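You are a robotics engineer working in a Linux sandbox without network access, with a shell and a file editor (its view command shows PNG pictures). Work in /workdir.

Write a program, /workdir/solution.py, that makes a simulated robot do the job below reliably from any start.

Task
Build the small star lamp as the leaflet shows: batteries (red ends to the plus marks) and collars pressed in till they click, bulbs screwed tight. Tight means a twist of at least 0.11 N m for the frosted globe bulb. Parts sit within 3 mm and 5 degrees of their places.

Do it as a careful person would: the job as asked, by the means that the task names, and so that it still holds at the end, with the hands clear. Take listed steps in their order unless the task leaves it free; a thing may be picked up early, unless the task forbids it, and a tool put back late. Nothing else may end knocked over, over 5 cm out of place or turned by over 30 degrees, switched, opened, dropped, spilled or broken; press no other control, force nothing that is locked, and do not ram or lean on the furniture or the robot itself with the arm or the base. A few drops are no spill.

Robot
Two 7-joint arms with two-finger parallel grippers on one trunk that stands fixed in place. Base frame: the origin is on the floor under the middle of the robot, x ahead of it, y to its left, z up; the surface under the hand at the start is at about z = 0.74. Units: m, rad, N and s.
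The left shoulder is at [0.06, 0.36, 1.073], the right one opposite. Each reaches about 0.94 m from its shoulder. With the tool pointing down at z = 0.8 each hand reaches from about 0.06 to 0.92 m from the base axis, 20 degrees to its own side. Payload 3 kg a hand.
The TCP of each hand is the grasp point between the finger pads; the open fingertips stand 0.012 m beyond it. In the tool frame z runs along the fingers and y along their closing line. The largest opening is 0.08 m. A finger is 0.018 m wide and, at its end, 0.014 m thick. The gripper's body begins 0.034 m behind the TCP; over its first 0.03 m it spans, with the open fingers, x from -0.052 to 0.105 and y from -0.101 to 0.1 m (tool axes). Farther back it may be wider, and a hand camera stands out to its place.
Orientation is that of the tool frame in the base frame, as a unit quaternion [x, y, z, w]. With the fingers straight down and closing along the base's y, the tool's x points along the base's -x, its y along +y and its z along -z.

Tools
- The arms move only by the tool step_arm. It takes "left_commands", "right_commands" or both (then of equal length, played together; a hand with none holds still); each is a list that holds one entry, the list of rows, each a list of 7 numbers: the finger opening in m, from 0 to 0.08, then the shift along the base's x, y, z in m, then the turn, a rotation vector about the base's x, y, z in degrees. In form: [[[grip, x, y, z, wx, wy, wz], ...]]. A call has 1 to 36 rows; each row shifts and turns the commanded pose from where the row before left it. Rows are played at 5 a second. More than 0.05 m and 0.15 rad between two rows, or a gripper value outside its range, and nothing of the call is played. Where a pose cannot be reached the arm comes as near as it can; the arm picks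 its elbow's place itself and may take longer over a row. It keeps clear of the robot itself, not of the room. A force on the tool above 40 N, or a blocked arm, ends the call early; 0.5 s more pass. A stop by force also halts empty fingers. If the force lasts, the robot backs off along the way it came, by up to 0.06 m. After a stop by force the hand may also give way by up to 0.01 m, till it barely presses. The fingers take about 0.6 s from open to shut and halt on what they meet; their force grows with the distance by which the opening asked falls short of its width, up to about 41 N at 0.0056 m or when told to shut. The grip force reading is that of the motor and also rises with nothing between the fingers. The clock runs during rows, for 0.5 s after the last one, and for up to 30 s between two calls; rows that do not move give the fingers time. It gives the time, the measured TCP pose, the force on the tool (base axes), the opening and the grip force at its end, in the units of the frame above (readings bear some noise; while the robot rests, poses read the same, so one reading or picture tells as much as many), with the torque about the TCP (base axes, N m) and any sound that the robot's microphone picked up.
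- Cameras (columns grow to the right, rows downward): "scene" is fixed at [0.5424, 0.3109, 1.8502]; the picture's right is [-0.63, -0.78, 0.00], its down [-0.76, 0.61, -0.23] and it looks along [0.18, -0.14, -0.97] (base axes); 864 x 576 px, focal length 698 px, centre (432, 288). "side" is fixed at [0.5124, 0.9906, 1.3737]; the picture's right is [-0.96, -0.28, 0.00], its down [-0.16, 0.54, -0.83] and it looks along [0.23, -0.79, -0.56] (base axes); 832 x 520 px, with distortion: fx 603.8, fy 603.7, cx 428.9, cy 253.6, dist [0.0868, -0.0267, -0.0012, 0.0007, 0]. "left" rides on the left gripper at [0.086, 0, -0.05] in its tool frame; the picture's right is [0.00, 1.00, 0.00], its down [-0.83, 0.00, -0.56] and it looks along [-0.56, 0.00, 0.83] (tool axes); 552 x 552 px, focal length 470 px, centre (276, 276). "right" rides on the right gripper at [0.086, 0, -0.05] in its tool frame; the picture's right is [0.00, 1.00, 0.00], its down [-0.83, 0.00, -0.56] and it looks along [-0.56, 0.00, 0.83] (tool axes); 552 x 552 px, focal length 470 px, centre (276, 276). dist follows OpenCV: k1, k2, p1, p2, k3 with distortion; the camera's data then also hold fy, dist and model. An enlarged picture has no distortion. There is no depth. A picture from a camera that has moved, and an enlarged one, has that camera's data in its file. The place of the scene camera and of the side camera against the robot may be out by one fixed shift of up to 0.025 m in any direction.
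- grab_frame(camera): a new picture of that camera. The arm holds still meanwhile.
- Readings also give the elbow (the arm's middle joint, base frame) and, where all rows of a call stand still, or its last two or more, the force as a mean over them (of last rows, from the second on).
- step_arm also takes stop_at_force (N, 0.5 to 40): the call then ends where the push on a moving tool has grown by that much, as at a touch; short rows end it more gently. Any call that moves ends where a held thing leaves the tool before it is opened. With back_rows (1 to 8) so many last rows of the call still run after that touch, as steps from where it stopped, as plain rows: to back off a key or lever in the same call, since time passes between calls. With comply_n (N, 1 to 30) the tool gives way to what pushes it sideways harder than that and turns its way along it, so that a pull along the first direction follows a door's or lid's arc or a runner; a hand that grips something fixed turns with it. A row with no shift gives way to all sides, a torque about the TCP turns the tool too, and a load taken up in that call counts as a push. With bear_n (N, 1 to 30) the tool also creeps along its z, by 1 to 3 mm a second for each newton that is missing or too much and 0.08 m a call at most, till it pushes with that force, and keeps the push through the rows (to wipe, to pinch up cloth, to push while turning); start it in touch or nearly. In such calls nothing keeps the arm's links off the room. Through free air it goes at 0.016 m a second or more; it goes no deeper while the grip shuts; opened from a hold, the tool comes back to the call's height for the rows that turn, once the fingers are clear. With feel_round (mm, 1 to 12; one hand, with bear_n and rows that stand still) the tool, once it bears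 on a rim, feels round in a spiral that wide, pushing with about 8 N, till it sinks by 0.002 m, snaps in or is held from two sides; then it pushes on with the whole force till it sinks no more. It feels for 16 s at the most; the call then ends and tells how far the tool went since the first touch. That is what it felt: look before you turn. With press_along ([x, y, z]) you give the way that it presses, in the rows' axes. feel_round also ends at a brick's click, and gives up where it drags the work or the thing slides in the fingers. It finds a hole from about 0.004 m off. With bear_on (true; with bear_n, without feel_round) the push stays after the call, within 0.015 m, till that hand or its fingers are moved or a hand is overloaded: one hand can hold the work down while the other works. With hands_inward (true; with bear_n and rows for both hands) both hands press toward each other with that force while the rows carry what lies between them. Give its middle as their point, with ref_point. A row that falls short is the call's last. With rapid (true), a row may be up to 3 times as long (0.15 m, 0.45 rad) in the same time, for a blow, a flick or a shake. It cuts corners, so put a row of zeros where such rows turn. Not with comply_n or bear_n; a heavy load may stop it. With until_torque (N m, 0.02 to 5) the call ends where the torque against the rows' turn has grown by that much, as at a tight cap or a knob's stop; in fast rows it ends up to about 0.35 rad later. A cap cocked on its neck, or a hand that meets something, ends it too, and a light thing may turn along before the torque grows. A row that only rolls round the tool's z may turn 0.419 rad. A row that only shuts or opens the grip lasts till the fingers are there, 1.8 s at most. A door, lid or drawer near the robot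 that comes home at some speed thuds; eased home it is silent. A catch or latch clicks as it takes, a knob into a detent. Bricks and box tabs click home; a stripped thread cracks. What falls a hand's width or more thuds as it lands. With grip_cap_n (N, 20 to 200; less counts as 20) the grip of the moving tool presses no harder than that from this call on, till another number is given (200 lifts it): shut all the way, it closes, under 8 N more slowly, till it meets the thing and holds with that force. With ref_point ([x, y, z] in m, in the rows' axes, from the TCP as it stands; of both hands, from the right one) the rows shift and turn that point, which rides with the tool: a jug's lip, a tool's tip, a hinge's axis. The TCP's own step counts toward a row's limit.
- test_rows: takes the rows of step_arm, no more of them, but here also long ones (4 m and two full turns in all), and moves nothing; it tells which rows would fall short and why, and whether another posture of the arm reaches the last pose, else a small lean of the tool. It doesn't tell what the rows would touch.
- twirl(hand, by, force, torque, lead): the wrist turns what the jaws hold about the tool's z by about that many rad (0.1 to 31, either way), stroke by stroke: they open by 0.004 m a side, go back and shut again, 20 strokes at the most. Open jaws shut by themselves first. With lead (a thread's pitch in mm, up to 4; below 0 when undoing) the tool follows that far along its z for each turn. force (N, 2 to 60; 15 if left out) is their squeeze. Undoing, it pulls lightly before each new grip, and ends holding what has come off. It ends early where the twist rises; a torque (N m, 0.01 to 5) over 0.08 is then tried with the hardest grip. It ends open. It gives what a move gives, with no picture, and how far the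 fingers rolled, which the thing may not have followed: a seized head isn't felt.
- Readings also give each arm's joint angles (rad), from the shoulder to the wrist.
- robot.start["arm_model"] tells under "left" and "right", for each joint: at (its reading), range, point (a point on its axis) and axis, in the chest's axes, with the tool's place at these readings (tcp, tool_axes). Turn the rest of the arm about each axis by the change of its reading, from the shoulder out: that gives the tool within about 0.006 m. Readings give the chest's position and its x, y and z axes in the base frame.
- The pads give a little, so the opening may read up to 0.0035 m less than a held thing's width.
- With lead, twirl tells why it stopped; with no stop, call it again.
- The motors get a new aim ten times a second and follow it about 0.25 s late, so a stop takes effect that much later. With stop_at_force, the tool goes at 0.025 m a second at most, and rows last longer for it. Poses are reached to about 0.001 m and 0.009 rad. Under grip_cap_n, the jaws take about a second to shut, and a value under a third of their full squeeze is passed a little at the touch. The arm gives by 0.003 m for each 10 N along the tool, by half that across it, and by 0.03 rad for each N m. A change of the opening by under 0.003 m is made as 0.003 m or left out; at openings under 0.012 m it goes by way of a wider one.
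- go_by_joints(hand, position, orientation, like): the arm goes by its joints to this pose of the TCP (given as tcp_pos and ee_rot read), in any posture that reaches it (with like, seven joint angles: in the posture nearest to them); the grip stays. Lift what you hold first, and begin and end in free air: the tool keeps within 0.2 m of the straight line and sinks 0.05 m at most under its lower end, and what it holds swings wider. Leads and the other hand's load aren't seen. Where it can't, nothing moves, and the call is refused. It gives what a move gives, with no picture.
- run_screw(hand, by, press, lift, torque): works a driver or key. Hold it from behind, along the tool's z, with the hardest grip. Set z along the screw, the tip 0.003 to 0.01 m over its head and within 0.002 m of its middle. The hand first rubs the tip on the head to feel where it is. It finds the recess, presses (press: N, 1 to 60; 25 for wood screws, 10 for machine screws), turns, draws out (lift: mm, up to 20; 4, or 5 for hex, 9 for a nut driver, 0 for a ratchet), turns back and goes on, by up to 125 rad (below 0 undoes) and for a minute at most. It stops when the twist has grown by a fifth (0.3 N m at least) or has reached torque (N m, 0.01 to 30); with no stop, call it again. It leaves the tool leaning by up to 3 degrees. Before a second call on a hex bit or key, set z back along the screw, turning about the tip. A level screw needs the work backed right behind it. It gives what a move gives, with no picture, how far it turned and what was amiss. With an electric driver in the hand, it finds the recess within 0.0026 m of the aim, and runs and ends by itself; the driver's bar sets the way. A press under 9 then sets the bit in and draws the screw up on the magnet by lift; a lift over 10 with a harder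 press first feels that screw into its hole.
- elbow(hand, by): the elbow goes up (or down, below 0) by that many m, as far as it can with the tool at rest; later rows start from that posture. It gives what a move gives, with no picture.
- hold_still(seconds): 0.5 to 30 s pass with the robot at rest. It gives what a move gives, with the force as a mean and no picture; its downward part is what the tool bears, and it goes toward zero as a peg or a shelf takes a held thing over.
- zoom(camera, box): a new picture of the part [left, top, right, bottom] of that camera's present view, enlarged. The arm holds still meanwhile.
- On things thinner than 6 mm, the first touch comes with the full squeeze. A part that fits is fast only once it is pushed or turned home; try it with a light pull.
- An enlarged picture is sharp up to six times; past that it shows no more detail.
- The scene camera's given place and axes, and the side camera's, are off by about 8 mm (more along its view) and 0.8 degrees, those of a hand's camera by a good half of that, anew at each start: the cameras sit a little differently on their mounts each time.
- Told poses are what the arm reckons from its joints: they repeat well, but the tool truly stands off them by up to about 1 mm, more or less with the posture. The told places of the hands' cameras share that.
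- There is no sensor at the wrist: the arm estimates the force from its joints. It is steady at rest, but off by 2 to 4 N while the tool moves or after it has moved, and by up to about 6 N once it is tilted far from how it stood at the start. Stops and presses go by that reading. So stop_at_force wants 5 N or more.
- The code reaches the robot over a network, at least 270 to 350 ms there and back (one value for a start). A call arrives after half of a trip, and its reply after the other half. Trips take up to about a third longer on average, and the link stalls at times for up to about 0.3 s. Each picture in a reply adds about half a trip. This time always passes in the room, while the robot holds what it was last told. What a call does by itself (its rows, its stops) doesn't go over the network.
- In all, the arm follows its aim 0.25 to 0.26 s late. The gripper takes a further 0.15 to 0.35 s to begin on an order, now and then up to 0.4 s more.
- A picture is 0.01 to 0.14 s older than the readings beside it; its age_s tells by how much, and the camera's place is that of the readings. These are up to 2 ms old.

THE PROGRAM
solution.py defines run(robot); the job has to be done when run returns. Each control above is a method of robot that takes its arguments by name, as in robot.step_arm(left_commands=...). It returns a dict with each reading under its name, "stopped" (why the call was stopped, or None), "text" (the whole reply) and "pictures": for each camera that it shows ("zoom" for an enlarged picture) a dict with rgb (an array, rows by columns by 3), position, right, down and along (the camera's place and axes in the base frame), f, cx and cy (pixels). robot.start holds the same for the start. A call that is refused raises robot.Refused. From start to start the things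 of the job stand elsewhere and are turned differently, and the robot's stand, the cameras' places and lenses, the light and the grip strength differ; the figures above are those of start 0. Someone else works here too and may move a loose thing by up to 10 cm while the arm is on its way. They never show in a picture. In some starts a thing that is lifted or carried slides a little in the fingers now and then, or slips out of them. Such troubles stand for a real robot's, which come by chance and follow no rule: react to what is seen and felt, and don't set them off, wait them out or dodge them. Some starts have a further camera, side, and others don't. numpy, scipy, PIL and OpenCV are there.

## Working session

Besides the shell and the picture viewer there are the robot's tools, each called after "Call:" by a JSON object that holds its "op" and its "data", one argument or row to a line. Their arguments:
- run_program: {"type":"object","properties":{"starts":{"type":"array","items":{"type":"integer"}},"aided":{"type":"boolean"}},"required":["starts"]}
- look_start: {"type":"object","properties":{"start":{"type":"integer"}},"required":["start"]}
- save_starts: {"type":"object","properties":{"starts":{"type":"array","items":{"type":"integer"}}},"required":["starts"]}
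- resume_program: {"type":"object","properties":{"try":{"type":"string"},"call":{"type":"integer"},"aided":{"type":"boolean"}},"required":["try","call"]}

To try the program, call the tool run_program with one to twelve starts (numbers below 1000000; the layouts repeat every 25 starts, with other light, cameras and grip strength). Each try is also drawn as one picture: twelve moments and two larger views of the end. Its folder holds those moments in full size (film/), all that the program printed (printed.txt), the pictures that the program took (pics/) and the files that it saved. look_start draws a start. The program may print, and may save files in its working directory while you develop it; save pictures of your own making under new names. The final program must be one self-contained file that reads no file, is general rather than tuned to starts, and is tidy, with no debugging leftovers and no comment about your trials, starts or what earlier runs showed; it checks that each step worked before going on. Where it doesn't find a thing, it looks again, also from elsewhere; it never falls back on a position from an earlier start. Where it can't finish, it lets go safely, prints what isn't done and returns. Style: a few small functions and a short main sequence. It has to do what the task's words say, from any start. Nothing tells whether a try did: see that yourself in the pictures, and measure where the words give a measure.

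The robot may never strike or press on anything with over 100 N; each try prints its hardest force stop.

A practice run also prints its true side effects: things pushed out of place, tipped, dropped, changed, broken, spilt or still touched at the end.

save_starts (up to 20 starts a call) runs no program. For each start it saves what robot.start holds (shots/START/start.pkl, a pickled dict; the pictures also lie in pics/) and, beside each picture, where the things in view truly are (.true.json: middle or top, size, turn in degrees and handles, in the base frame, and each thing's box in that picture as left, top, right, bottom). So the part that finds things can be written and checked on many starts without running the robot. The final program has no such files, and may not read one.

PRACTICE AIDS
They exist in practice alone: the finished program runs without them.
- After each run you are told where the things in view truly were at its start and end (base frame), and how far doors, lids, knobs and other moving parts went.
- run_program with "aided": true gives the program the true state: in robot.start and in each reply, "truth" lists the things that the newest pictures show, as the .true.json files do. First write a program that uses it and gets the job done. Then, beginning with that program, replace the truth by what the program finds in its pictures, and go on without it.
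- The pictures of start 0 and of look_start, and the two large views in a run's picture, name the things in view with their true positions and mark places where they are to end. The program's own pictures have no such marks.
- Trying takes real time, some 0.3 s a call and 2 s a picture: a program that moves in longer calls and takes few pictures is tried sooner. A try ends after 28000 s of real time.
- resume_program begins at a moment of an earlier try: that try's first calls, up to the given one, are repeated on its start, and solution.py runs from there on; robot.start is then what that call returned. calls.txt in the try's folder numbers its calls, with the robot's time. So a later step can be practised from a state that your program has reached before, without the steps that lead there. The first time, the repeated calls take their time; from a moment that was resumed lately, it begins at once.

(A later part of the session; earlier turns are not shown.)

Call:
{"op": "run_program", "data": {
  "starts": [411,412,413,414,415,416,417,418,419,420,421,422],
  "aided": false
}}

```text
start 411: the program ran to its end; ended at 222 s after 99 calls; force stops 0; side effects: none; picture: runs/046_start411/film.png
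truly, at the start (base frame, m): black star pan middle [0.799, 0.136, 0.762], turned -83.0 degrees; copper star face middle [0.747, 0.466, 0.753], turned -112.0 degrees; blue battery middle [0.607, -0.053, 0.753], turned -117.0 degrees; blue battery middle [0.644, -0.072, 0.753], turned -117.0 degrees; brass collar middle [0.621, 0.059, 0.747], turned -111.0 degrees; brass collar middle [0.74, -0.126, 0.747], turned -98.0 degrees; brass collar middle [0.747, -0.233, 0.747], turned -111.0 degrees; brass collar middle [0.67, -0.145, 0.747], turned -75.0 degrees; brass collar middle [0.744, -0.072, 0.747], turned -122.0 degrees; frosted globe bulb middle [0.89, -0.111, 0.773], turned -86.0 degrees; frosted globe bulb middle [0.895, -0.179, 0.773], turned -86.0 degrees; frosted globe bulb middle [0.9, -0.247, 0.773], turned -86.0 degrees; frosted globe bulb middle [0.828, -0.15, 0.773], turned -86.0 degrees; frosted globe bulb middle [0.833, -0.217, 0.773], turned -86.0 degrees; gingerbread fence middle [0.699, -0.397, 0.77], turned -90.0 degrees; flat-topped fir biscuit middle [0.749, -0.402, 0.785], turned -90.0 degrees
truly, at the end (base frame, m): black star pan middle [0.799, 0.137, 0.762], turned -83.0 degrees; copper star face middle [0.747, 0.466, 0.753], turned -112.0 degrees; blue battery middle [0.771, 0.134, 0.756], turned -84.0 degrees; blue battery middle [0.8, 0.137, 0.756], turned -84.0 degrees; brass collar middle [0.621, 0.059, 0.747], turned -111.0 degrees; brass collar middle [0.74, -0.126, 0.747], turned -98.0 degrees; brass collar middle [0.747, -0.233, 0.747], turned -111.0 degrees; brass collar middle [0.67, -0.145, 0.747], turned -75.0 degrees; brass collar middle [0.744, -0.072, 0.747], turned -122.0 degrees; frosted globe bulb middle [0.89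, -0.111, 0.773], turned -86.0 degrees; frosted globe bulb middle [0.895, -0.179, 0.773], turned -86.0 degrees; frosted globe bulb middle [0.9, -0.247, 0.773], turned -86.0 degrees; frosted globe bulb middle [0.828, -0.15, 0.773], turned -86.0 degrees; frosted globe bulb middle [0.833, -0.217, 0.773], turned -86.0 degrees; gingerbread man middle [0.699, -0.5, 0.785], turned -90.0 degrees; gingerbread fence middle [0.699, -0.397, 0.77], turned -90.0 degrees
calibrate: the views of the pan disagree
calibrate: the views of the pan disagree
calibrate: the views of the pan disagree
calibrate: the views of the pan disagree
calibrate: the views of the pan disagree
calibrate: the views of the pan disagree
calibrate: the views of the pan disagree
calibrate: the views of the pan disagree
Not done: face, collars, bulbs (calibrate kept failing).

start 412: the program ran to its end; ended at 694 s after 385 calls; force stops 0; side effects: none; picture: runs/046_start412/film.png
truly, at the start (base frame, m): black star pan middle [0.742, 0.131, 0.762], turned -85.0 degrees; copper star face middle [0.763, 0.455, 0.753], turned -70.0 degrees; blue battery middle [0.603, -0.057, 0.753], turned -97.0 degrees; blue battery middle [0.644, -0.062, 0.753], turned -97.0 degrees; brass collar middle [0.742, -0.052, 0.747], turned -69.0 degrees; brass collar middle [0.722, -0.131, 0.747], turned -92.0 degrees; brass collar middle [0.732, -0.217, 0.747], turned -70.0 degrees; brass collar middle [0.592, -0.132, 0.747], turned -62.0 degrees; brass collar middle [0.612, -0.242, 0.747], turned -105.0 degrees; frosted globe bulb middle [0.894, -0.116, 0.773], turned -100.0 degrees; frosted globe bulb middle [0.882, -0.183, 0.773], turned -100.0 degrees; frosted globe bulb middle [0.871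, -0.25, 0.773], turned -100.0 degrees; frosted globe bulb middle [0.825, -0.139, 0.773], turned -100.0 degrees; frosted globe bulb middle [0.813, -0.206, 0.773], turned -100.0 degrees; gingerbread fence middle [0.699, -0.397, 0.77], turned -90.0 degrees; flat-topped fir biscuit middle [0.749, -0.402, 0.785], turned -90.0 degrees
truly, at the end (base frame, m): black star pan middle [0.664, 0.148, 0.762], turned -102.0 degrees; copper star face middle [0.652, 0.138, 0.779], turned -174.0 degrees; blue battery middle [0.637, 0.153, 0.756], turned -102.0 degrees; blue battery middle [0.665, 0.147, 0.756], turned -102.0 degrees; brass collar middle [0.584, 0.12, 0.777], turned -74.0 degrees; brass collar middle [0.602, 0.205, 0.777], turned -87.0 degrees; brass collar middle [0.688, 0.214, 0.777], turned -56.0 degrees; brass collar middle [0.659, 0.077, 0.777], turned -70.0 degrees; brass collar middle [0.724, 0.135, 0.777], turned -94.0 degrees; frosted globe bulb middle [0.584, 0.12, 0.797], turned -95.0 degrees; frosted globe bulb middle [0.602, 0.205, 0.797], turned -84.0 degrees; frosted globe bulb middle [0.659, 0.077, 0.797], turned -90.0 degrees; frosted globe bulb middle [0.688, 0.214, 0.797], turned -90.0 degrees; frosted globe bulb middle [0.724, 0.135, 0.797], turned -92.0 degrees; gingerbread man middle [0.699, -0.5, 0.785], turned -90.0 degrees; gingerbread fence middle [0.699, -0.397, 0.77], turned -90.0 degrees

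start 413: the program ran to its end; ended at 717 s after 401 calls; force stops 0; side effects: none; picture: runs/046_start413/film.png
truly, at the start (base frame, m): black star pan middle [0.716, 0.124, 0.762], turned -90.0 degrees; copper star face middle [0.757, 0.464, 0.753], turned -97.0 degrees; blue battery middle [0.6, -0.067, 0.753], turned -72.0 degrees; blue battery middle [0.639, -0.054, 0.753], turned -72.0 degrees; brass collar middle [0.722, -0.075, 0.747], turned -104.0 degrees; brass collar middle [0.747, -0.134, 0.747], turned -89.0 degrees; brass collar middle [0.734, -0.248, 0.747], turned -81.0 degrees; brass collar middle [0.657, -0.142, 0.747], turned -66.0 degrees; brass collar middle [0.646, -0.238, 0.747], turned -120.0 degrees; frosted globe bulb middle [0.882, -0.079, 0.773], turned -87.0 degrees; frosted globe bulb middle [0.885, -0.147, 0.773], turned -87.0 degrees; frosted globe bulb middle [0.889, -0.215, 0.773], turned -87.0 degrees; frosted globe bulb middle [0.82, -0.117, 0.773], turned -87.0 degrees; frosted globe bulb middle [0.823, -0.184, 0.773], turned -87.0 degrees; gingerbread fence middle [0.699, -0.397, 0.77], turned -90.0 degrees; flat-topped fir biscuit middle [0.749, -0.402, 0.785], turned -90.0 degrees
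truly, at the end (base frame, m): black star pan middle [0.665, 0.142, 0.762], turned -95.0 degrees; copper star face middle [0.655, 0.132, 0.779], turned -167.0 degrees; blue battery middle [0.638, 0.145, 0.756], turned -95.0 degrees; blue battery middle [0.666, 0.142, 0.756], turned -96.0 degrees; brass collar middle [0.588, 0.106, 0.777], turned -96.0 degrees; brass collar middle [0.668, 0.071, 0.777], turned -82.0 degrees; brass collar middle [0.681, 0.212, 0.777], turned -58.0 degrees; brass collar middle [0.596, 0.193, 0.777], turned -50.0 degrees; brass collar middle [0.726, 0.137, 0.777], turned -107.0 degrees; frosted globe bulb middle [0.588, 0.106, 0.797], turned -76.0 degrees; frosted globe bulb middle [0.596, 0.193, 0.797], turned -66.0 degrees; frosted globe bulb middle [0.668, 0.071, 0.797], turned -74.0 degrees; frosted globe bulb middle [0.681, 0.212, 0.797], turned -73.0 degrees; frosted globe bulb middle [0.726, 0.137, 0.797], turned -73.0 degrees; gingerbread man middle [0.699, -0.5, 0.785], turned -90.0 degrees; gingerbread fence middle [0.699, -0.397, 0.77], turned -90.0 degrees

start 414: the program ran to its end; ended at 728 s after 375 calls; force stops 0; side effects: none; picture: runs/046_start414/film.png
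truly, at the start (base frame, m): black star pan middle [0.797, 0.148, 0.762], turned -94.0 degrees; copper star face middle [0.777, 0.462, 0.753], turned -83.0 degrees; blue battery middle [0.63, -0.048, 0.753], turned -89.0 degrees; blue battery middle [0.671, -0.047, 0.753], turned -89.0 degrees; brass collar middle [0.728, -0.06, 0.747], turned -102.0 degrees; brass collar middle [0.729, -0.131, 0.747], turned -85.0 degrees; brass collar middle [0.731, -0.199, 0.747], turned -110.0 degrees; brass collar middle [0.592, -0.132, 0.747], turned -67.0 degrees; brass collar middle [0.673, -0.199, 0.747], turned -60.0 degrees; frosted globe bulb middle [0.866, -0.062, 0.773], turned -92.0 degrees; frosted globe bulb middle [0.863, -0.13, 0.773], turned -92.0 degrees; frosted globe bulb middle [0.861, -0.198, 0.773], turned -92.0 degrees; frosted globe bulb middle [0.801, -0.093, 0.773], turned -92.0 degrees; frosted globe bulb middle [0.798, -0.161, 0.773], turned -92.0 degrees; gingerbread fence middle [0.699, -0.397, 0.77], turned -90.0 degrees; battery rest middle [0.651, -0.047, 0.744], turned -89.0 degrees
truly, at the end (base frame, m): black star pan middle [0.664, 0.137, 0.762], turned -114.0 degrees; copper star face middle [0.663, 0.137, 0.779], turned -114.0 degrees; blue battery middle [0.639, 0.148, 0.756], turned -114.0 degrees; blue battery middle [0.665, 0.136, 0.756], turned -114.0 degrees; brass collar middle [0.58, 0.127, 0.777], turned -110.0 degrees; brass collar middle [0.644, 0.068, 0.777], turned -99.0 degrees; brass collar middle [0.72, 0.112, 0.777], turned -122.0 degrees; brass collar middle [0.615, 0.206, 0.777], turned -74.0 degrees; brass collar middle [0.702, 0.197, 0.777], turned -61.0 degrees; frosted globe bulb middle [0.58, 0.127, 0.797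], turned -102.0 degrees; frosted globe bulb middle [0.615, 0.206, 0.797], turned -92.0 degrees; frosted globe bulb middle [0.644, 0.068, 0.797], turned -98.0 degrees; frosted globe bulb middle [0.702, 0.197, 0.797], turned -98.0 degrees; frosted globe bulb middle [0.72, 0.112, 0.797], turned -99.0 degrees; gingerbread man middle [0.699, -0.5, 0.785], turned -90.0 degrees; gingerbread fence middle [0.699, -0.397, 0.77], turned -90.0 degrees

start 415: the program ran to its end; ended at 818 s after 424 calls; force stops 0; side effects: none; picture: runs/046_start415/film.png
truly, at the start (base frame, m): black star pan middle [0.769, 0.124, 0.762], turned -86.0 degrees; copper star face middle [0.812, 0.417, 0.753], turned -97.0 degrees; blue battery middle [0.587, -0.062, 0.753], turned -87.0 degrees; blue battery middle [0.628, -0.06, 0.753], turned -87.0 degrees; brass collar middle [0.732, -0.071, 0.747], turned -71.0 degrees; brass collar middle [0.707, -0.138, 0.747], turned -82.0 degrees; brass collar middle [0.72, -0.192, 0.747], turned -61.0 degrees; brass collar middle [0.587, -0.149, 0.747], turned -84.0 degrees; brass collar middle [0.65, -0.256, 0.747], turned -106.0 degrees; frosted globe bulb middle [0.869, -0.07, 0.773], turned -73.0 degrees; frosted globe bulb middle [0.888, -0.136, 0.773], turned -73.0 degrees; frosted globe bulb middle [0.908, -0.201, 0.773], turned -73.0 degrees; frosted globe bulb middle [0.817, -0.121, 0.773], turned -73.0 degrees; frosted globe bulb middle [0.837, -0.186, 0.773], turned -73.0 degrees; battery rest middle [0.608, -0.06, 0.744], turned -87.0 degrees; gingerbread fence middle [0.699, -0.397, 0.77], turned -90.0 degrees
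truly, at the end (base frame, m): black star pan middle [0.681, 0.139, 0.762], turned -101.0 degrees; copper star face middle [0.669, 0.129, 0.78], turned -173.0 degrees; blue battery middle [0.654, 0.144, 0.756], turned -102.0 degrees; blue battery middle [0.682, 0.139, 0.756], turned -101.0 degrees; brass collar middle [0.601, 0.11, 0.777], turned -75.0 degrees; brass collar middle [0.618, 0.196, 0.777], turned -77.0 degrees; brass collar middle [0.677, 0.068, 0.777], turned -60.0 degrees; brass collar middle [0.704, 0.206, 0.777], turned -76.0 degrees; brass collar middle [0.741, 0.127, 0.777], turned -64.0 degrees; frosted globe bulb middle [0.618, 0.196, 0.797], turned -65.0 degrees; frosted globe bulb middle [0.677, 0.068, 0.797], turned -70.0 degrees; frosted globe bulb middle [0.601, 0.11, 0.797], turned -61.0 degrees; frosted globe bulb middle [0.741, 0.127, 0.797], turned -71.0 degrees; frosted globe bulb middle [0.704, 0.206, 0.797], turned -60.0 degrees; gingerbread man middle [0.699, -0.5, 0.785], turned -90.0 degrees; gingerbread fence middle [0.699, -0.397, 0.77], turned -90.0 degrees
fit_collar: the collar slipped out of the fingers

start 416: the program ran to its end; ended at 688 s after 375 calls; force stops 0; side effects: none; picture: runs/046_start416/film.png
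truly, at the start (base frame, m): black star pan middle [0.734, 0.127, 0.762], turned -92.0 degrees; copper star face middle [0.765, 0.481, 0.753], turned -102.0 degrees; blue battery middle [0.638, -0.078, 0.753], turned -79.0 degrees; blue battery middle [0.679, -0.07, 0.753], turned -79.0 degrees; brass collar middle [0.746, -0.058, 0.747], turned -100.0 degrees; brass collar middle [0.745, -0.132, 0.747], turned -90.0 degrees; brass collar middle [0.707, -0.207, 0.747], turned -64.0 degrees; brass collar middle [0.617, -0.154, 0.747], turned -90.0 degrees; brass collar middle [0.618, -0.21, 0.747], turned -107.0 degrees; frosted globe bulb middle [0.883, -0.092, 0.773], turned -92.0 degrees; frosted globe bulb middle [0.881, -0.16, 0.773], turned -92.0 degrees; frosted globe bulb middle [0.88, -0.228, 0.773], turned -92.0 degrees; frosted globe bulb middle [0.818, -0.124, 0.773], turned -92.0 degrees; frosted globe bulb middle [0.816, -0.192, 0.773], turned -92.0 degrees; gingerbread fence middle [0.699, -0.397, 0.77], turned -90.0 degrees; battery rest middle [0.658, -0.074, 0.744], turned -79.0 degrees
truly, at the end (base frame, m): black star pan middle [0.677, 0.144, 0.762], turned -93.0 degrees; copper star face middle [0.667, 0.133, 0.78], turned -165.0 degrees; blue battery middle [0.65, 0.145, 0.756], turned -93.0 degrees; blue battery middle [0.679, 0.144, 0.756], turned -93.0 degrees; brass collar middle [0.603, 0.104, 0.777], turned -87.0 degrees; brass collar middle [0.684, 0.073, 0.777], turned -78.0 degrees; brass collar middle [0.738, 0.141, 0.777], turned -47.0 degrees; brass collar middle [0.607, 0.191, 0.777], turned -80.0 degrees; brass collar middle [0.691, 0.214, 0.777], turned -86.0 degrees; frosted globe bulb middle [0.603, 0.104, 0.797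], turned -77.0 degrees; frosted globe bulb middle [0.607, 0.191, 0.797], turned -67.0 degrees; frosted globe bulb middle [0.684, 0.073, 0.797], turned -73.0 degrees; frosted globe bulb middle [0.691, 0.214, 0.797], turned -73.0 degrees; frosted globe bulb middle [0.738, 0.141, 0.797], turned -74.0 degrees; gingerbread man middle [0.699, -0.5, 0.785], turned -90.0 degrees; gingerbread fence middle [0.699, -0.397, 0.77], turned -90.0 degrees

start 417: the program ran to its end; ended at 717 s after 384 calls; force stops 0; side effects: none; picture: runs/046_start417/film.png
truly, at the start (base frame, m): black star pan middle [0.769, 0.147, 0.762], turned -98.0 degrees; copper star face middle [0.805, 0.459, 0.753], turned -92.0 degrees; blue battery middle [0.637, -0.052, 0.753], turned -84.0 degrees; blue battery middle [0.678, -0.047, 0.753], turned -83.0 degrees; brass collar middle [0.746, -0.06, 0.747], turned -91.0 degrees; brass collar middle [0.737, -0.114, 0.747], turned -121.0 degrees; brass collar middle [0.604, -0.147, 0.747], turned -64.0 degrees; brass collar middle [0.661, -0.153, 0.747], turned -64.0 degrees; brass collar middle [0.715, -0.221, 0.747], turned -115.0 degrees; frosted globe bulb middle [0.887, -0.101, 0.773], turned -96.0 degrees; frosted globe bulb middle [0.879, -0.169, 0.773], turned -96.0 degrees; frosted globe bulb middle [0.872, -0.236, 0.773], turned -96.0 degrees; frosted globe bulb middle [0.819, -0.128, 0.773], turned -96.0 degrees; frosted globe bulb middle [0.812, -0.196, 0.773], turned -96.0 degrees; gingerbread fence middle [0.699, -0.397, 0.77], turned -90.0 degrees; flat-topped fir biscuit middle [0.749, -0.402, 0.785], turned -90.0 degrees
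truly, at the end (base frame, m): black star pan middle [0.674, 0.148, 0.762], turned -95.0 degrees; copper star face middle [0.673, 0.149, 0.78], turned -95.0 degrees; blue battery middle [0.647, 0.151, 0.756], turned -95.0 degrees; blue battery middle [0.676, 0.148, 0.756], turned -95.0 degrees; brass collar middle [0.598, 0.112, 0.777], turned -84.0 degrees; brass collar middle [0.678, 0.077, 0.777], turned -103.0 degrees; brass collar middle [0.606, 0.198, 0.777], turned -50.0 degrees; brass collar middle [0.735, 0.143, 0.777], turned -55.0 degrees; brass collar middle [0.69, 0.218, 0.777], turned -94.0 degrees; frosted globe bulb middle [0.598, 0.112, 0.797], turned -84.0 degrees; frosted globe bulb middle [0.606, 0.198, 0.797], turned -74.0 degrees; frosted globe bulb middle [0.678, 0.077, 0.797], turned -80.0 degrees; frosted globe bulb middle [0.69, 0.218, 0.797], turned -81.0 degrees; frosted globe bulb middle [0.735, 0.143, 0.797], turned -82.0 degrees; gingerbread man middle [0.699, -0.5, 0.785], turned -90.0 degrees; gingerbread fence middle [0.699, -0.397, 0.77], turned -90.0 degrees

start 418: the program ran to its end; ended at 868 s after 436 calls; force stops 0; side effects: none; picture: runs/046_start418/film.png
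truly, at the start (base frame, m): black star pan middle [0.741, 0.13, 0.762], turned -86.0 degrees; copper star face middle [0.783, 0.476, 0.753], turned -86.0 degrees; blue battery middle [0.642, -0.053, 0.753], turned -88.0 degrees; blue battery middle [0.683, -0.052, 0.753], turned -88.0 degrees; brass collar middle [0.737, -0.053, 0.747], turned -93.0 degrees; brass collar middle [0.734, -0.147, 0.747], turned -119.0 degrees; brass collar middle [0.715, -0.207, 0.747], turned -96.0 degrees; brass collar middle [0.648, -0.149, 0.747], turned -80.0 degrees; brass collar middle [0.705, -0.262, 0.747], turned -69.0 degrees; frosted globe bulb middle [0.889, -0.099, 0.773], turned -79.0 degrees; frosted globe bulb middle [0.903, -0.166, 0.773], turned -79.0 degrees; frosted globe bulb middle [0.916, -0.233, 0.773], turned -79.0 degrees; frosted globe bulb middle [0.833, -0.145, 0.773], turned -79.0 degrees; frosted globe bulb middle [0.847, -0.212, 0.773], turned -79.0 degrees; gingerbread fence middle [0.699, -0.397, 0.77], turned -90.0 degrees; flat-topped fir biscuit middle [0.749, -0.402, 0.785], turned -90.0 degrees
truly, at the end (base frame, m): black star pan middle [0.678, 0.133, 0.762], turned -107.0 degrees; copper star face middle [0.666, 0.124, 0.779], turned -179.0 degrees; blue battery middle [0.652, 0.141, 0.756], turned -108.0 degrees; blue battery middle [0.68, 0.132, 0.756], turned -108.0 degrees; brass collar middle [0.596, 0.113, 0.777], turned -103.0 degrees; brass collar middle [0.622, 0.196, 0.777], turned -116.0 degrees; brass collar middle [0.709, 0.197, 0.777], turned -108.0 degrees; brass collar middle [0.667, 0.063, 0.777], turned -90.0 degrees; brass collar middle [0.737, 0.114, 0.777], turned -63.0 degrees; frosted globe bulb middle [0.596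, 0.113, 0.797], turned -79.0 degrees; frosted globe bulb middle [0.667, 0.063, 0.797], turned -79.0 degrees; frosted globe bulb middle [0.622, 0.196, 0.797], turned -64.0 degrees; frosted globe bulb middle [0.709, 0.197, 0.797], turned -74.0 degrees; frosted globe bulb middle [0.737, 0.114, 0.797], turned -75.0 degrees; gingerbread man middle [0.699, -0.5, 0.785], turned -90.0 degrees; gingerbread fence middle [0.699, -0.397, 0.77], turned -90.0 degrees
lay_face: the face slipped out of the fingers
lay_face: the fingers missed the face

start 419: the program ran to its end; ended at 779 s after 403 calls; force stops 0; side effects: none; picture: runs/046_start419/film.png
truly, at the start (base frame, m): black star pan middle [0.709, 0.134, 0.762], turned -83.0 degrees; copper star face middle [0.74, 0.464, 0.753], turned -82.0 degrees; blue battery middle [0.601, -0.058, 0.753], turned -91.0 degrees; blue battery middle [0.642, -0.059, 0.753], turned -91.0 degrees; brass collar middle [0.746, -0.057, 0.747], turned -112.0 degrees; brass collar middle [0.71, -0.129, 0.747], turned -76.0 degrees; brass collar middle [0.718, -0.208, 0.747], turned -94.0 degrees; brass collar middle [0.691, -0.058, 0.747], turned -86.0 degrees; brass collar middle [0.602, -0.2, 0.747], turned -82.0 degrees; frosted globe bulb middle [0.881, -0.108, 0.773], turned -77.0 degrees; frosted globe bulb middle [0.897, -0.174, 0.773], turned -77.0 degrees; frosted globe bulb middle [0.913, -0.24, 0.773], turned -77.0 degrees; frosted globe bulb middle [0.827, -0.155, 0.773], turned -77.0 degrees; frosted globe bulb middle [0.842, -0.222, 0.773], turned -77.0 degrees; gingerbread fence middle [0.699, -0.397, 0.77], turned -90.0 degrees; flat-topped fir biscuit middle [0.749, -0.402, 0.785],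 turned -90.0 degrees
truly, at the end (base frame, m): black star pan middle [0.683, 0.136, 0.762], turned -108.0 degrees; copper star face middle [0.67, 0.128, 0.78], turned -180.0 degrees; blue battery middle [0.657, 0.145, 0.756], turned -108.0 degrees; blue battery middle [0.684, 0.136, 0.756], turned -108.0 degrees; brass collar middle [0.6, 0.117, 0.777], turned -124.0 degrees; brass collar middle [0.671, 0.066, 0.777], turned -89.0 degrees; brass collar middle [0.741, 0.117, 0.777], turned -92.0 degrees; brass collar middle [0.627, 0.2, 0.777], turned -94.0 degrees; brass collar middle [0.714, 0.2, 0.777], turned -79.0 degrees; frosted globe bulb middle [0.627, 0.2, 0.797], turned -74.0 degrees; frosted globe bulb middle [0.671, 0.066, 0.797], turned -78.0 degrees; frosted globe bulb middle [0.6, 0.117, 0.797], turned -69.0 degrees; frosted globe bulb middle [0.741, 0.117, 0.797], turned -78.0 degrees; frosted globe bulb middle [0.714, 0.2, 0.797], turned -67.0 degrees; gingerbread man middle [0.699, -0.5, 0.785], turned -90.0 degrees; gingerbread fence middle [0.699, -0.397, 0.77], turned -90.0 degrees
fit_collar: the collar is no longer where it was

start 420: the program ran to its end; ended at 723 s after 383 calls; force stops 0; side effects: none; picture: runs/046_start420/film.png
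truly, at the start (base frame, m): black star pan middle [0.749, 0.142, 0.762], turned -83.0 degrees; copper star face middle [0.768, 0.45, 0.753], turned -103.0 degrees; blue battery middle [0.589, -0.049, 0.753], turned -107.0 degrees; blue battery middle [0.629, -0.061, 0.753], turned -107.0 degrees; brass collar middle [0.709, -0.043, 0.747], turned -57.0 degrees; brass collar middle [0.709, -0.13, 0.747], turned -91.0 degrees; brass collar middle [0.725, -0.21, 0.747], turned -115.0 degrees; brass collar middle [0.598, -0.132, 0.747], turned -74.0 degrees; brass collar middle [0.603, -0.197, 0.747], turned -67.0 degrees; frosted globe bulb middle [0.892, -0.105, 0.773], turned -97.0 degrees; frosted globe bulb middle [0.884, -0.172, 0.773], turned -97.0 degrees; frosted globe bulb middle [0.876, -0.24, 0.773], turned -97.0 degrees; frosted globe bulb middle [0.824, -0.131, 0.773], turned -97.0 degrees; frosted globe bulb middle [0.816, -0.198, 0.773], turned -97.0 degrees; gingerbread fence middle [0.699, -0.397, 0.77], turned -90.0 degrees; battery rest middle [0.609, -0.054, 0.744], turned -107.0 degrees
truly, at the end (base frame, m): black star pan middle [0.672, 0.139, 0.762], turned -98.0 degrees; copper star face middle [0.661, 0.13, 0.779], turned -170.0 degrees; blue battery middle [0.645, 0.143, 0.756], turned -98.0 degrees; blue battery middle [0.674, 0.139, 0.756], turned -99.0 degrees; brass collar middle [0.594, 0.107, 0.777], turned -63.0 degrees; brass collar middle [0.607, 0.193, 0.777], turned -83.0 degrees; brass collar middle [0.733, 0.13, 0.777], turned -105.0 degrees; brass collar middle [0.672, 0.068, 0.777], turned -84.0 degrees; brass collar middle [0.693, 0.208, 0.777], turned -54.0 degrees; frosted globe bulb middle [0.594, 0.107, 0.797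], turned -88.0 degrees; frosted globe bulb middle [0.607, 0.193, 0.797], turned -78.0 degrees; frosted globe bulb middle [0.672, 0.068, 0.797], turned -84.0 degrees; frosted globe bulb middle [0.693, 0.208, 0.797], turned -85.0 degrees; frosted globe bulb middle [0.733, 0.13, 0.797], turned -86.0 degrees; gingerbread man middle [0.699, -0.5, 0.785], turned -90.0 degrees; gingerbread fence middle [0.699, -0.397, 0.77], turned -90.0 degrees

start 421: the program ran to its end; ended at 862 s after 449 calls; force stops 0; side effects: none; picture: runs/046_start421/film.png
truly, at the start (base frame, m): black star pan middle [0.812, 0.126, 0.762], turned -93.0 degrees; copper star face middle [0.734, 0.423, 0.753], turned -80.0 degrees; blue battery middle [0.6, -0.031, 0.753], turned -61.0 degrees; blue battery middle [0.637, -0.011, 0.753], turned -61.0 degrees; brass collar middle [0.712, -0.073, 0.747], turned -108.0 degrees; brass collar middle [0.721, -0.141, 0.747], turned -65.0 degrees; brass collar middle [0.709, -0.232, 0.747], turned -95.0 degrees; brass collar middle [0.639, -0.112, 0.747], turned -90.0 degrees; brass collar middle [0.606, -0.172, 0.747], turned -109.0 degrees; frosted globe bulb middle [0.876, -0.097, 0.773], turned -95.0 degrees; frosted globe bulb middle [0.87, -0.165, 0.773], turned -95.0 degrees; frosted globe bulb middle [0.865, -0.233, 0.773], turned -95.0 degrees; frosted globe bulb middle [0.809, -0.126, 0.773], turned -95.0 degrees; frosted globe bulb middle [0.804, -0.194, 0.773], turned -95.0 degrees; gingerbread fence middle [0.699, -0.397, 0.77], turned -90.0 degrees; flat-topped fir biscuit middle [0.749, -0.402, 0.785], turned -90.0 degrees
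truly, at the end (base frame, m): black star pan middle [0.678, 0.153, 0.762], turned -106.0 degrees; copper star face middle [0.666, 0.145, 0.779], turned -177.0 degrees; blue battery middle [0.651, 0.16, 0.756], turned -105.0 degrees; blue battery middle [0.679, 0.153, 0.756], turned -106.0 degrees; brass collar middle [0.596, 0.131, 0.777], turned -117.0 degrees; brass collar middle [0.668, 0.083, 0.777], turned -69.0 degrees; brass collar middle [0.737, 0.137, 0.777], turned -87.0 degrees; brass collar middle [0.619, 0.215, 0.777], turned -91.0 degrees; brass collar middle [0.706, 0.218, 0.777], turned -106.0 degrees; frosted globe bulb middle [0.596, 0.131, 0.797], turned -94.0 degrees; frosted globe bulb middle [0.619, 0.215, 0.797], turned -84.0 degrees; frosted globe bulb middle [0.668, 0.083, 0.797], turned -90.0 degrees; frosted globe bulb middle [0.706, 0.218, 0.797], turned -90.0 degrees; frosted globe bulb middle [0.737, 0.137, 0.797], turned -91.0 degrees; gingerbread man middle [0.699, -0.5, 0.785], turned -90.0 degrees; gingerbread fence middle [0.699, -0.397, 0.77], turned -90.0 degrees
lay_face: the fingers missed the face
fit_collar: the collar is no longer where it was

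start 422: the program ran to its end; ended at 779 s after 423 calls; force stops 0; side effects: none; picture: runs/046_start422/film.png
truly, at the start (base frame, m): black star pan middle [0.781, 0.153, 0.762], turned -94.0 degrees; copper star face middle [0.83, 0.462, 0.753], turned -93.0 degrees; blue battery middle [0.609, -0.07, 0.753], turned -71.0 degrees; blue battery middle [0.648, -0.057, 0.753], turned -70.0 degrees; brass collar middle [0.731, -0.047, 0.747], turned -105.0 degrees; brass collar middle [0.735, -0.12, 0.747], turned -81.0 degrees; brass collar middle [0.724, -0.242, 0.747], turned -111.0 degrees; brass collar middle [0.588, -0.152, 0.747], turned -77.0 degrees; brass collar middle [0.677, -0.141, 0.747], turned -122.0 degrees; frosted globe bulb middle [0.864, -0.076, 0.773], turned -69.0 degrees; frosted globe bulb middle [0.889, -0.14, 0.773], turned -69.0 degrees; frosted globe bulb middle [0.913, -0.203, 0.773], turned -69.0 degrees; frosted globe bulb middle [0.817, -0.131, 0.773], turned -69.0 degrees; frosted globe bulb middle [0.841, -0.194, 0.773], turned -69.0 degrees; gingerbread fence middle [0.699, -0.397, 0.77], turned -90.0 degrees; flat-topped fir biscuit middle [0.749, -0.402, 0.785], turned -90.0 degrees
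truly, at the end (base frame, m): black star pan middle [0.672, 0.145, 0.762], turned -107.0 degrees; copper star face middle [0.671, 0.145, 0.779], turned -107.0 degrees; blue battery middle [0.646, 0.153, 0.756], turned -107.0 degrees; blue battery middle [0.673, 0.144, 0.756], turned -107.0 degrees; brass collar middle [0.589, 0.125, 0.777], turned -106.0 degrees; brass collar middle [0.73, 0.127, 0.777], turned -82.0 degrees; brass collar middle [0.66, 0.075, 0.777], turned -108.0 degrees; brass collar middle [0.702, 0.209, 0.777], turned -77.0 degrees; brass collar middle [0.615, 0.208, 0.777], turned -118.0 degrees; frosted globe bulb middle [0.66, 0.075, 0.797], turned -75.0 degrees; frosted globe bulb middle [0.615, 0.208, 0.797], turned -60.0 degrees; frosted globe bulb middle [0.589, 0.125, 0.797], turned -61.0 degrees; frosted globe bulb middle [0.73, 0.127, 0.797], turned -70.0 degrees; frosted globe bulb middle [0.702, 0.209, 0.797], turned -60.0 degrees; gingerbread man middle [0.699, -0.5, 0.785], turned -90.0 degrees; gingerbread fence middle [0.699, -0.397, 0.77], turned -90.0 degrees
fit_collar: the fingers missed the collar
```

```bash
cd /workdir; md5sum solution.py; ls runs/046_start411/pics | head -80; cat runs/046_start411/calls.txt | cut -c1-100 | tail -70; ls src dev | head -120
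```

```text
8a2ccb275b770b0d53dca7075581f3f4  solution.py
000_left.json
000_left.png
000_right.json
000_right.png
000_scene.json
000_scene.png
000_side.json
000_side.png
004_left.json
004_left.png
007_left.json
007_left.png
009_left.json
009_left.png
012_left.json
012_left.png
014_left.json
014_left.png
017_left.json
017_left.png
019_left.json
019_left.png
022_left.json
022_left.png
024_left.json
024_left.png
027_left.json
027_left.png
032_left.json
032_left.png
034_left.json
034_left.png
037_left.json
037_left.png
046_left.json
046_left.png
051_left.json
051_left.png
053_left.json
053_left.png
056_left.json
056_left.png
067_right.json
067_right.png
069_right.json
069_right.png
072_right.json
072_right.png
075_right.json
075_right.png
077_right.json
077_right.png
080_right.json
080_right.png
083_right.json
083_right.png
085_right.json
085_right.png
088_right.json
088_right.png
090_right.json
090_right.png
093_right.json
093_right.png
095_right.json
095_right.png
098_right.json
098_right.png
100_right.json
100_right.png
103_right.json
103_right.png
105_right.json
105_right.png
108_right.json
108_right.png
110_right.json
110_right.png
113_right.json
113_right.png
30 55.7 s step_arm
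31 57.9 s step_arm
32 59.1 s step_arm
33 61.1 s step_arm
34 62.5 s step_arm
35 65.2 s step_arm
36 65.5 s grab_frame
37 67.6 s step_arm
38 69.6 s step_arm
39 71.1 s step_arm
40 71.4 s grab_frame
41 74.6 s step_arm
42 74.9 s grab_frame
43 76.4 s step_arm
44 76.7 s grab_frame
45 78.6 s step_arm
46 80.7 s step_arm
47 81.9 s step_arm
48 83.9 s step_arm
49 85.3 s step_arm
50 89.2 s step_arm
51 97.8 s step_arm
52 98.1 s grab_frame
53 102.2 s step_arm
54 102.5 s grab_frame
55 106.8 s step_arm
56 107.1 s grab_frame
57 113.5 s step_arm
58 113.8 s grab_frame
59 117.9 s step_arm
60 118.2 s grab_frame
61 122.4 s step_arm
62 122.8 s grab_frame
63 129.2 s step_arm
64 129.6 s grab_frame
65 133.6 s step_arm
66 133.9 s grab_frame
67 138.2 s step_arm
68 138.5 s grab_frame
69 145.0 s step_arm
70 145.3 s grab_frame
71 149.3 s step_arm
72 149.6 s grab_frame
73 153.9 s step_arm
74 154.2 s grab_frame
75 160.8 s step_arm
76 161.2 s grab_frame
77 165.1 s step_arm
78 165.4 s grab_frame
79 169.6 s step_arm
80 169.9 s grab_frame
81 176.4 s step_arm
82 176.7 s grab_frame
83 180.7 s step_arm
84 181.0 s grab_frame
85 185.2 s step_arm
86 185.6 s grab_frame
87 192.0 s step_arm
88 192.3 s grab_frame
89 196.3 s step_arm
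90 196.7 s grab_frame
91 200.9 s step_arm
92 201.2 s grab_frame
93 207.6 s step_arm
94 207.9 s grab_frame
95 211.9 s step_arm
96 212.3 s grab_frame
97 216.5 s step_arm
98 216.8 s grab_frame
99 222.0 s step_arm
dev:
an.npy
an.py
bulbstat.py
chk.py
cmp.py
cs.py
e1.py
e2.py
e3.py
e4.py
e5.py
e6.py
e7.py
e8.py
ed.py
final_v9.py
fit0.py
flip.py
fv.py
geo.py
holds.py
hov.pkl
hov.py
ik.py
lib0.py
lint.py
lv.py
m1.py
m2.py
mont.py
ov0.py
sheet32.py
sheet34.py
stray.py
stray2.py
stray3.py
t0.py
t1.py
t2.py
t3.py
t4.py
t5.py
t6.py
t7.py
x0.npy
x1.py
x2.py
x3.py
z.py
zfree.py

src:
a_vision.py
b_hand.py
build.sh
c_job.py
exp.sh
resume.sh
z_hook.py
```

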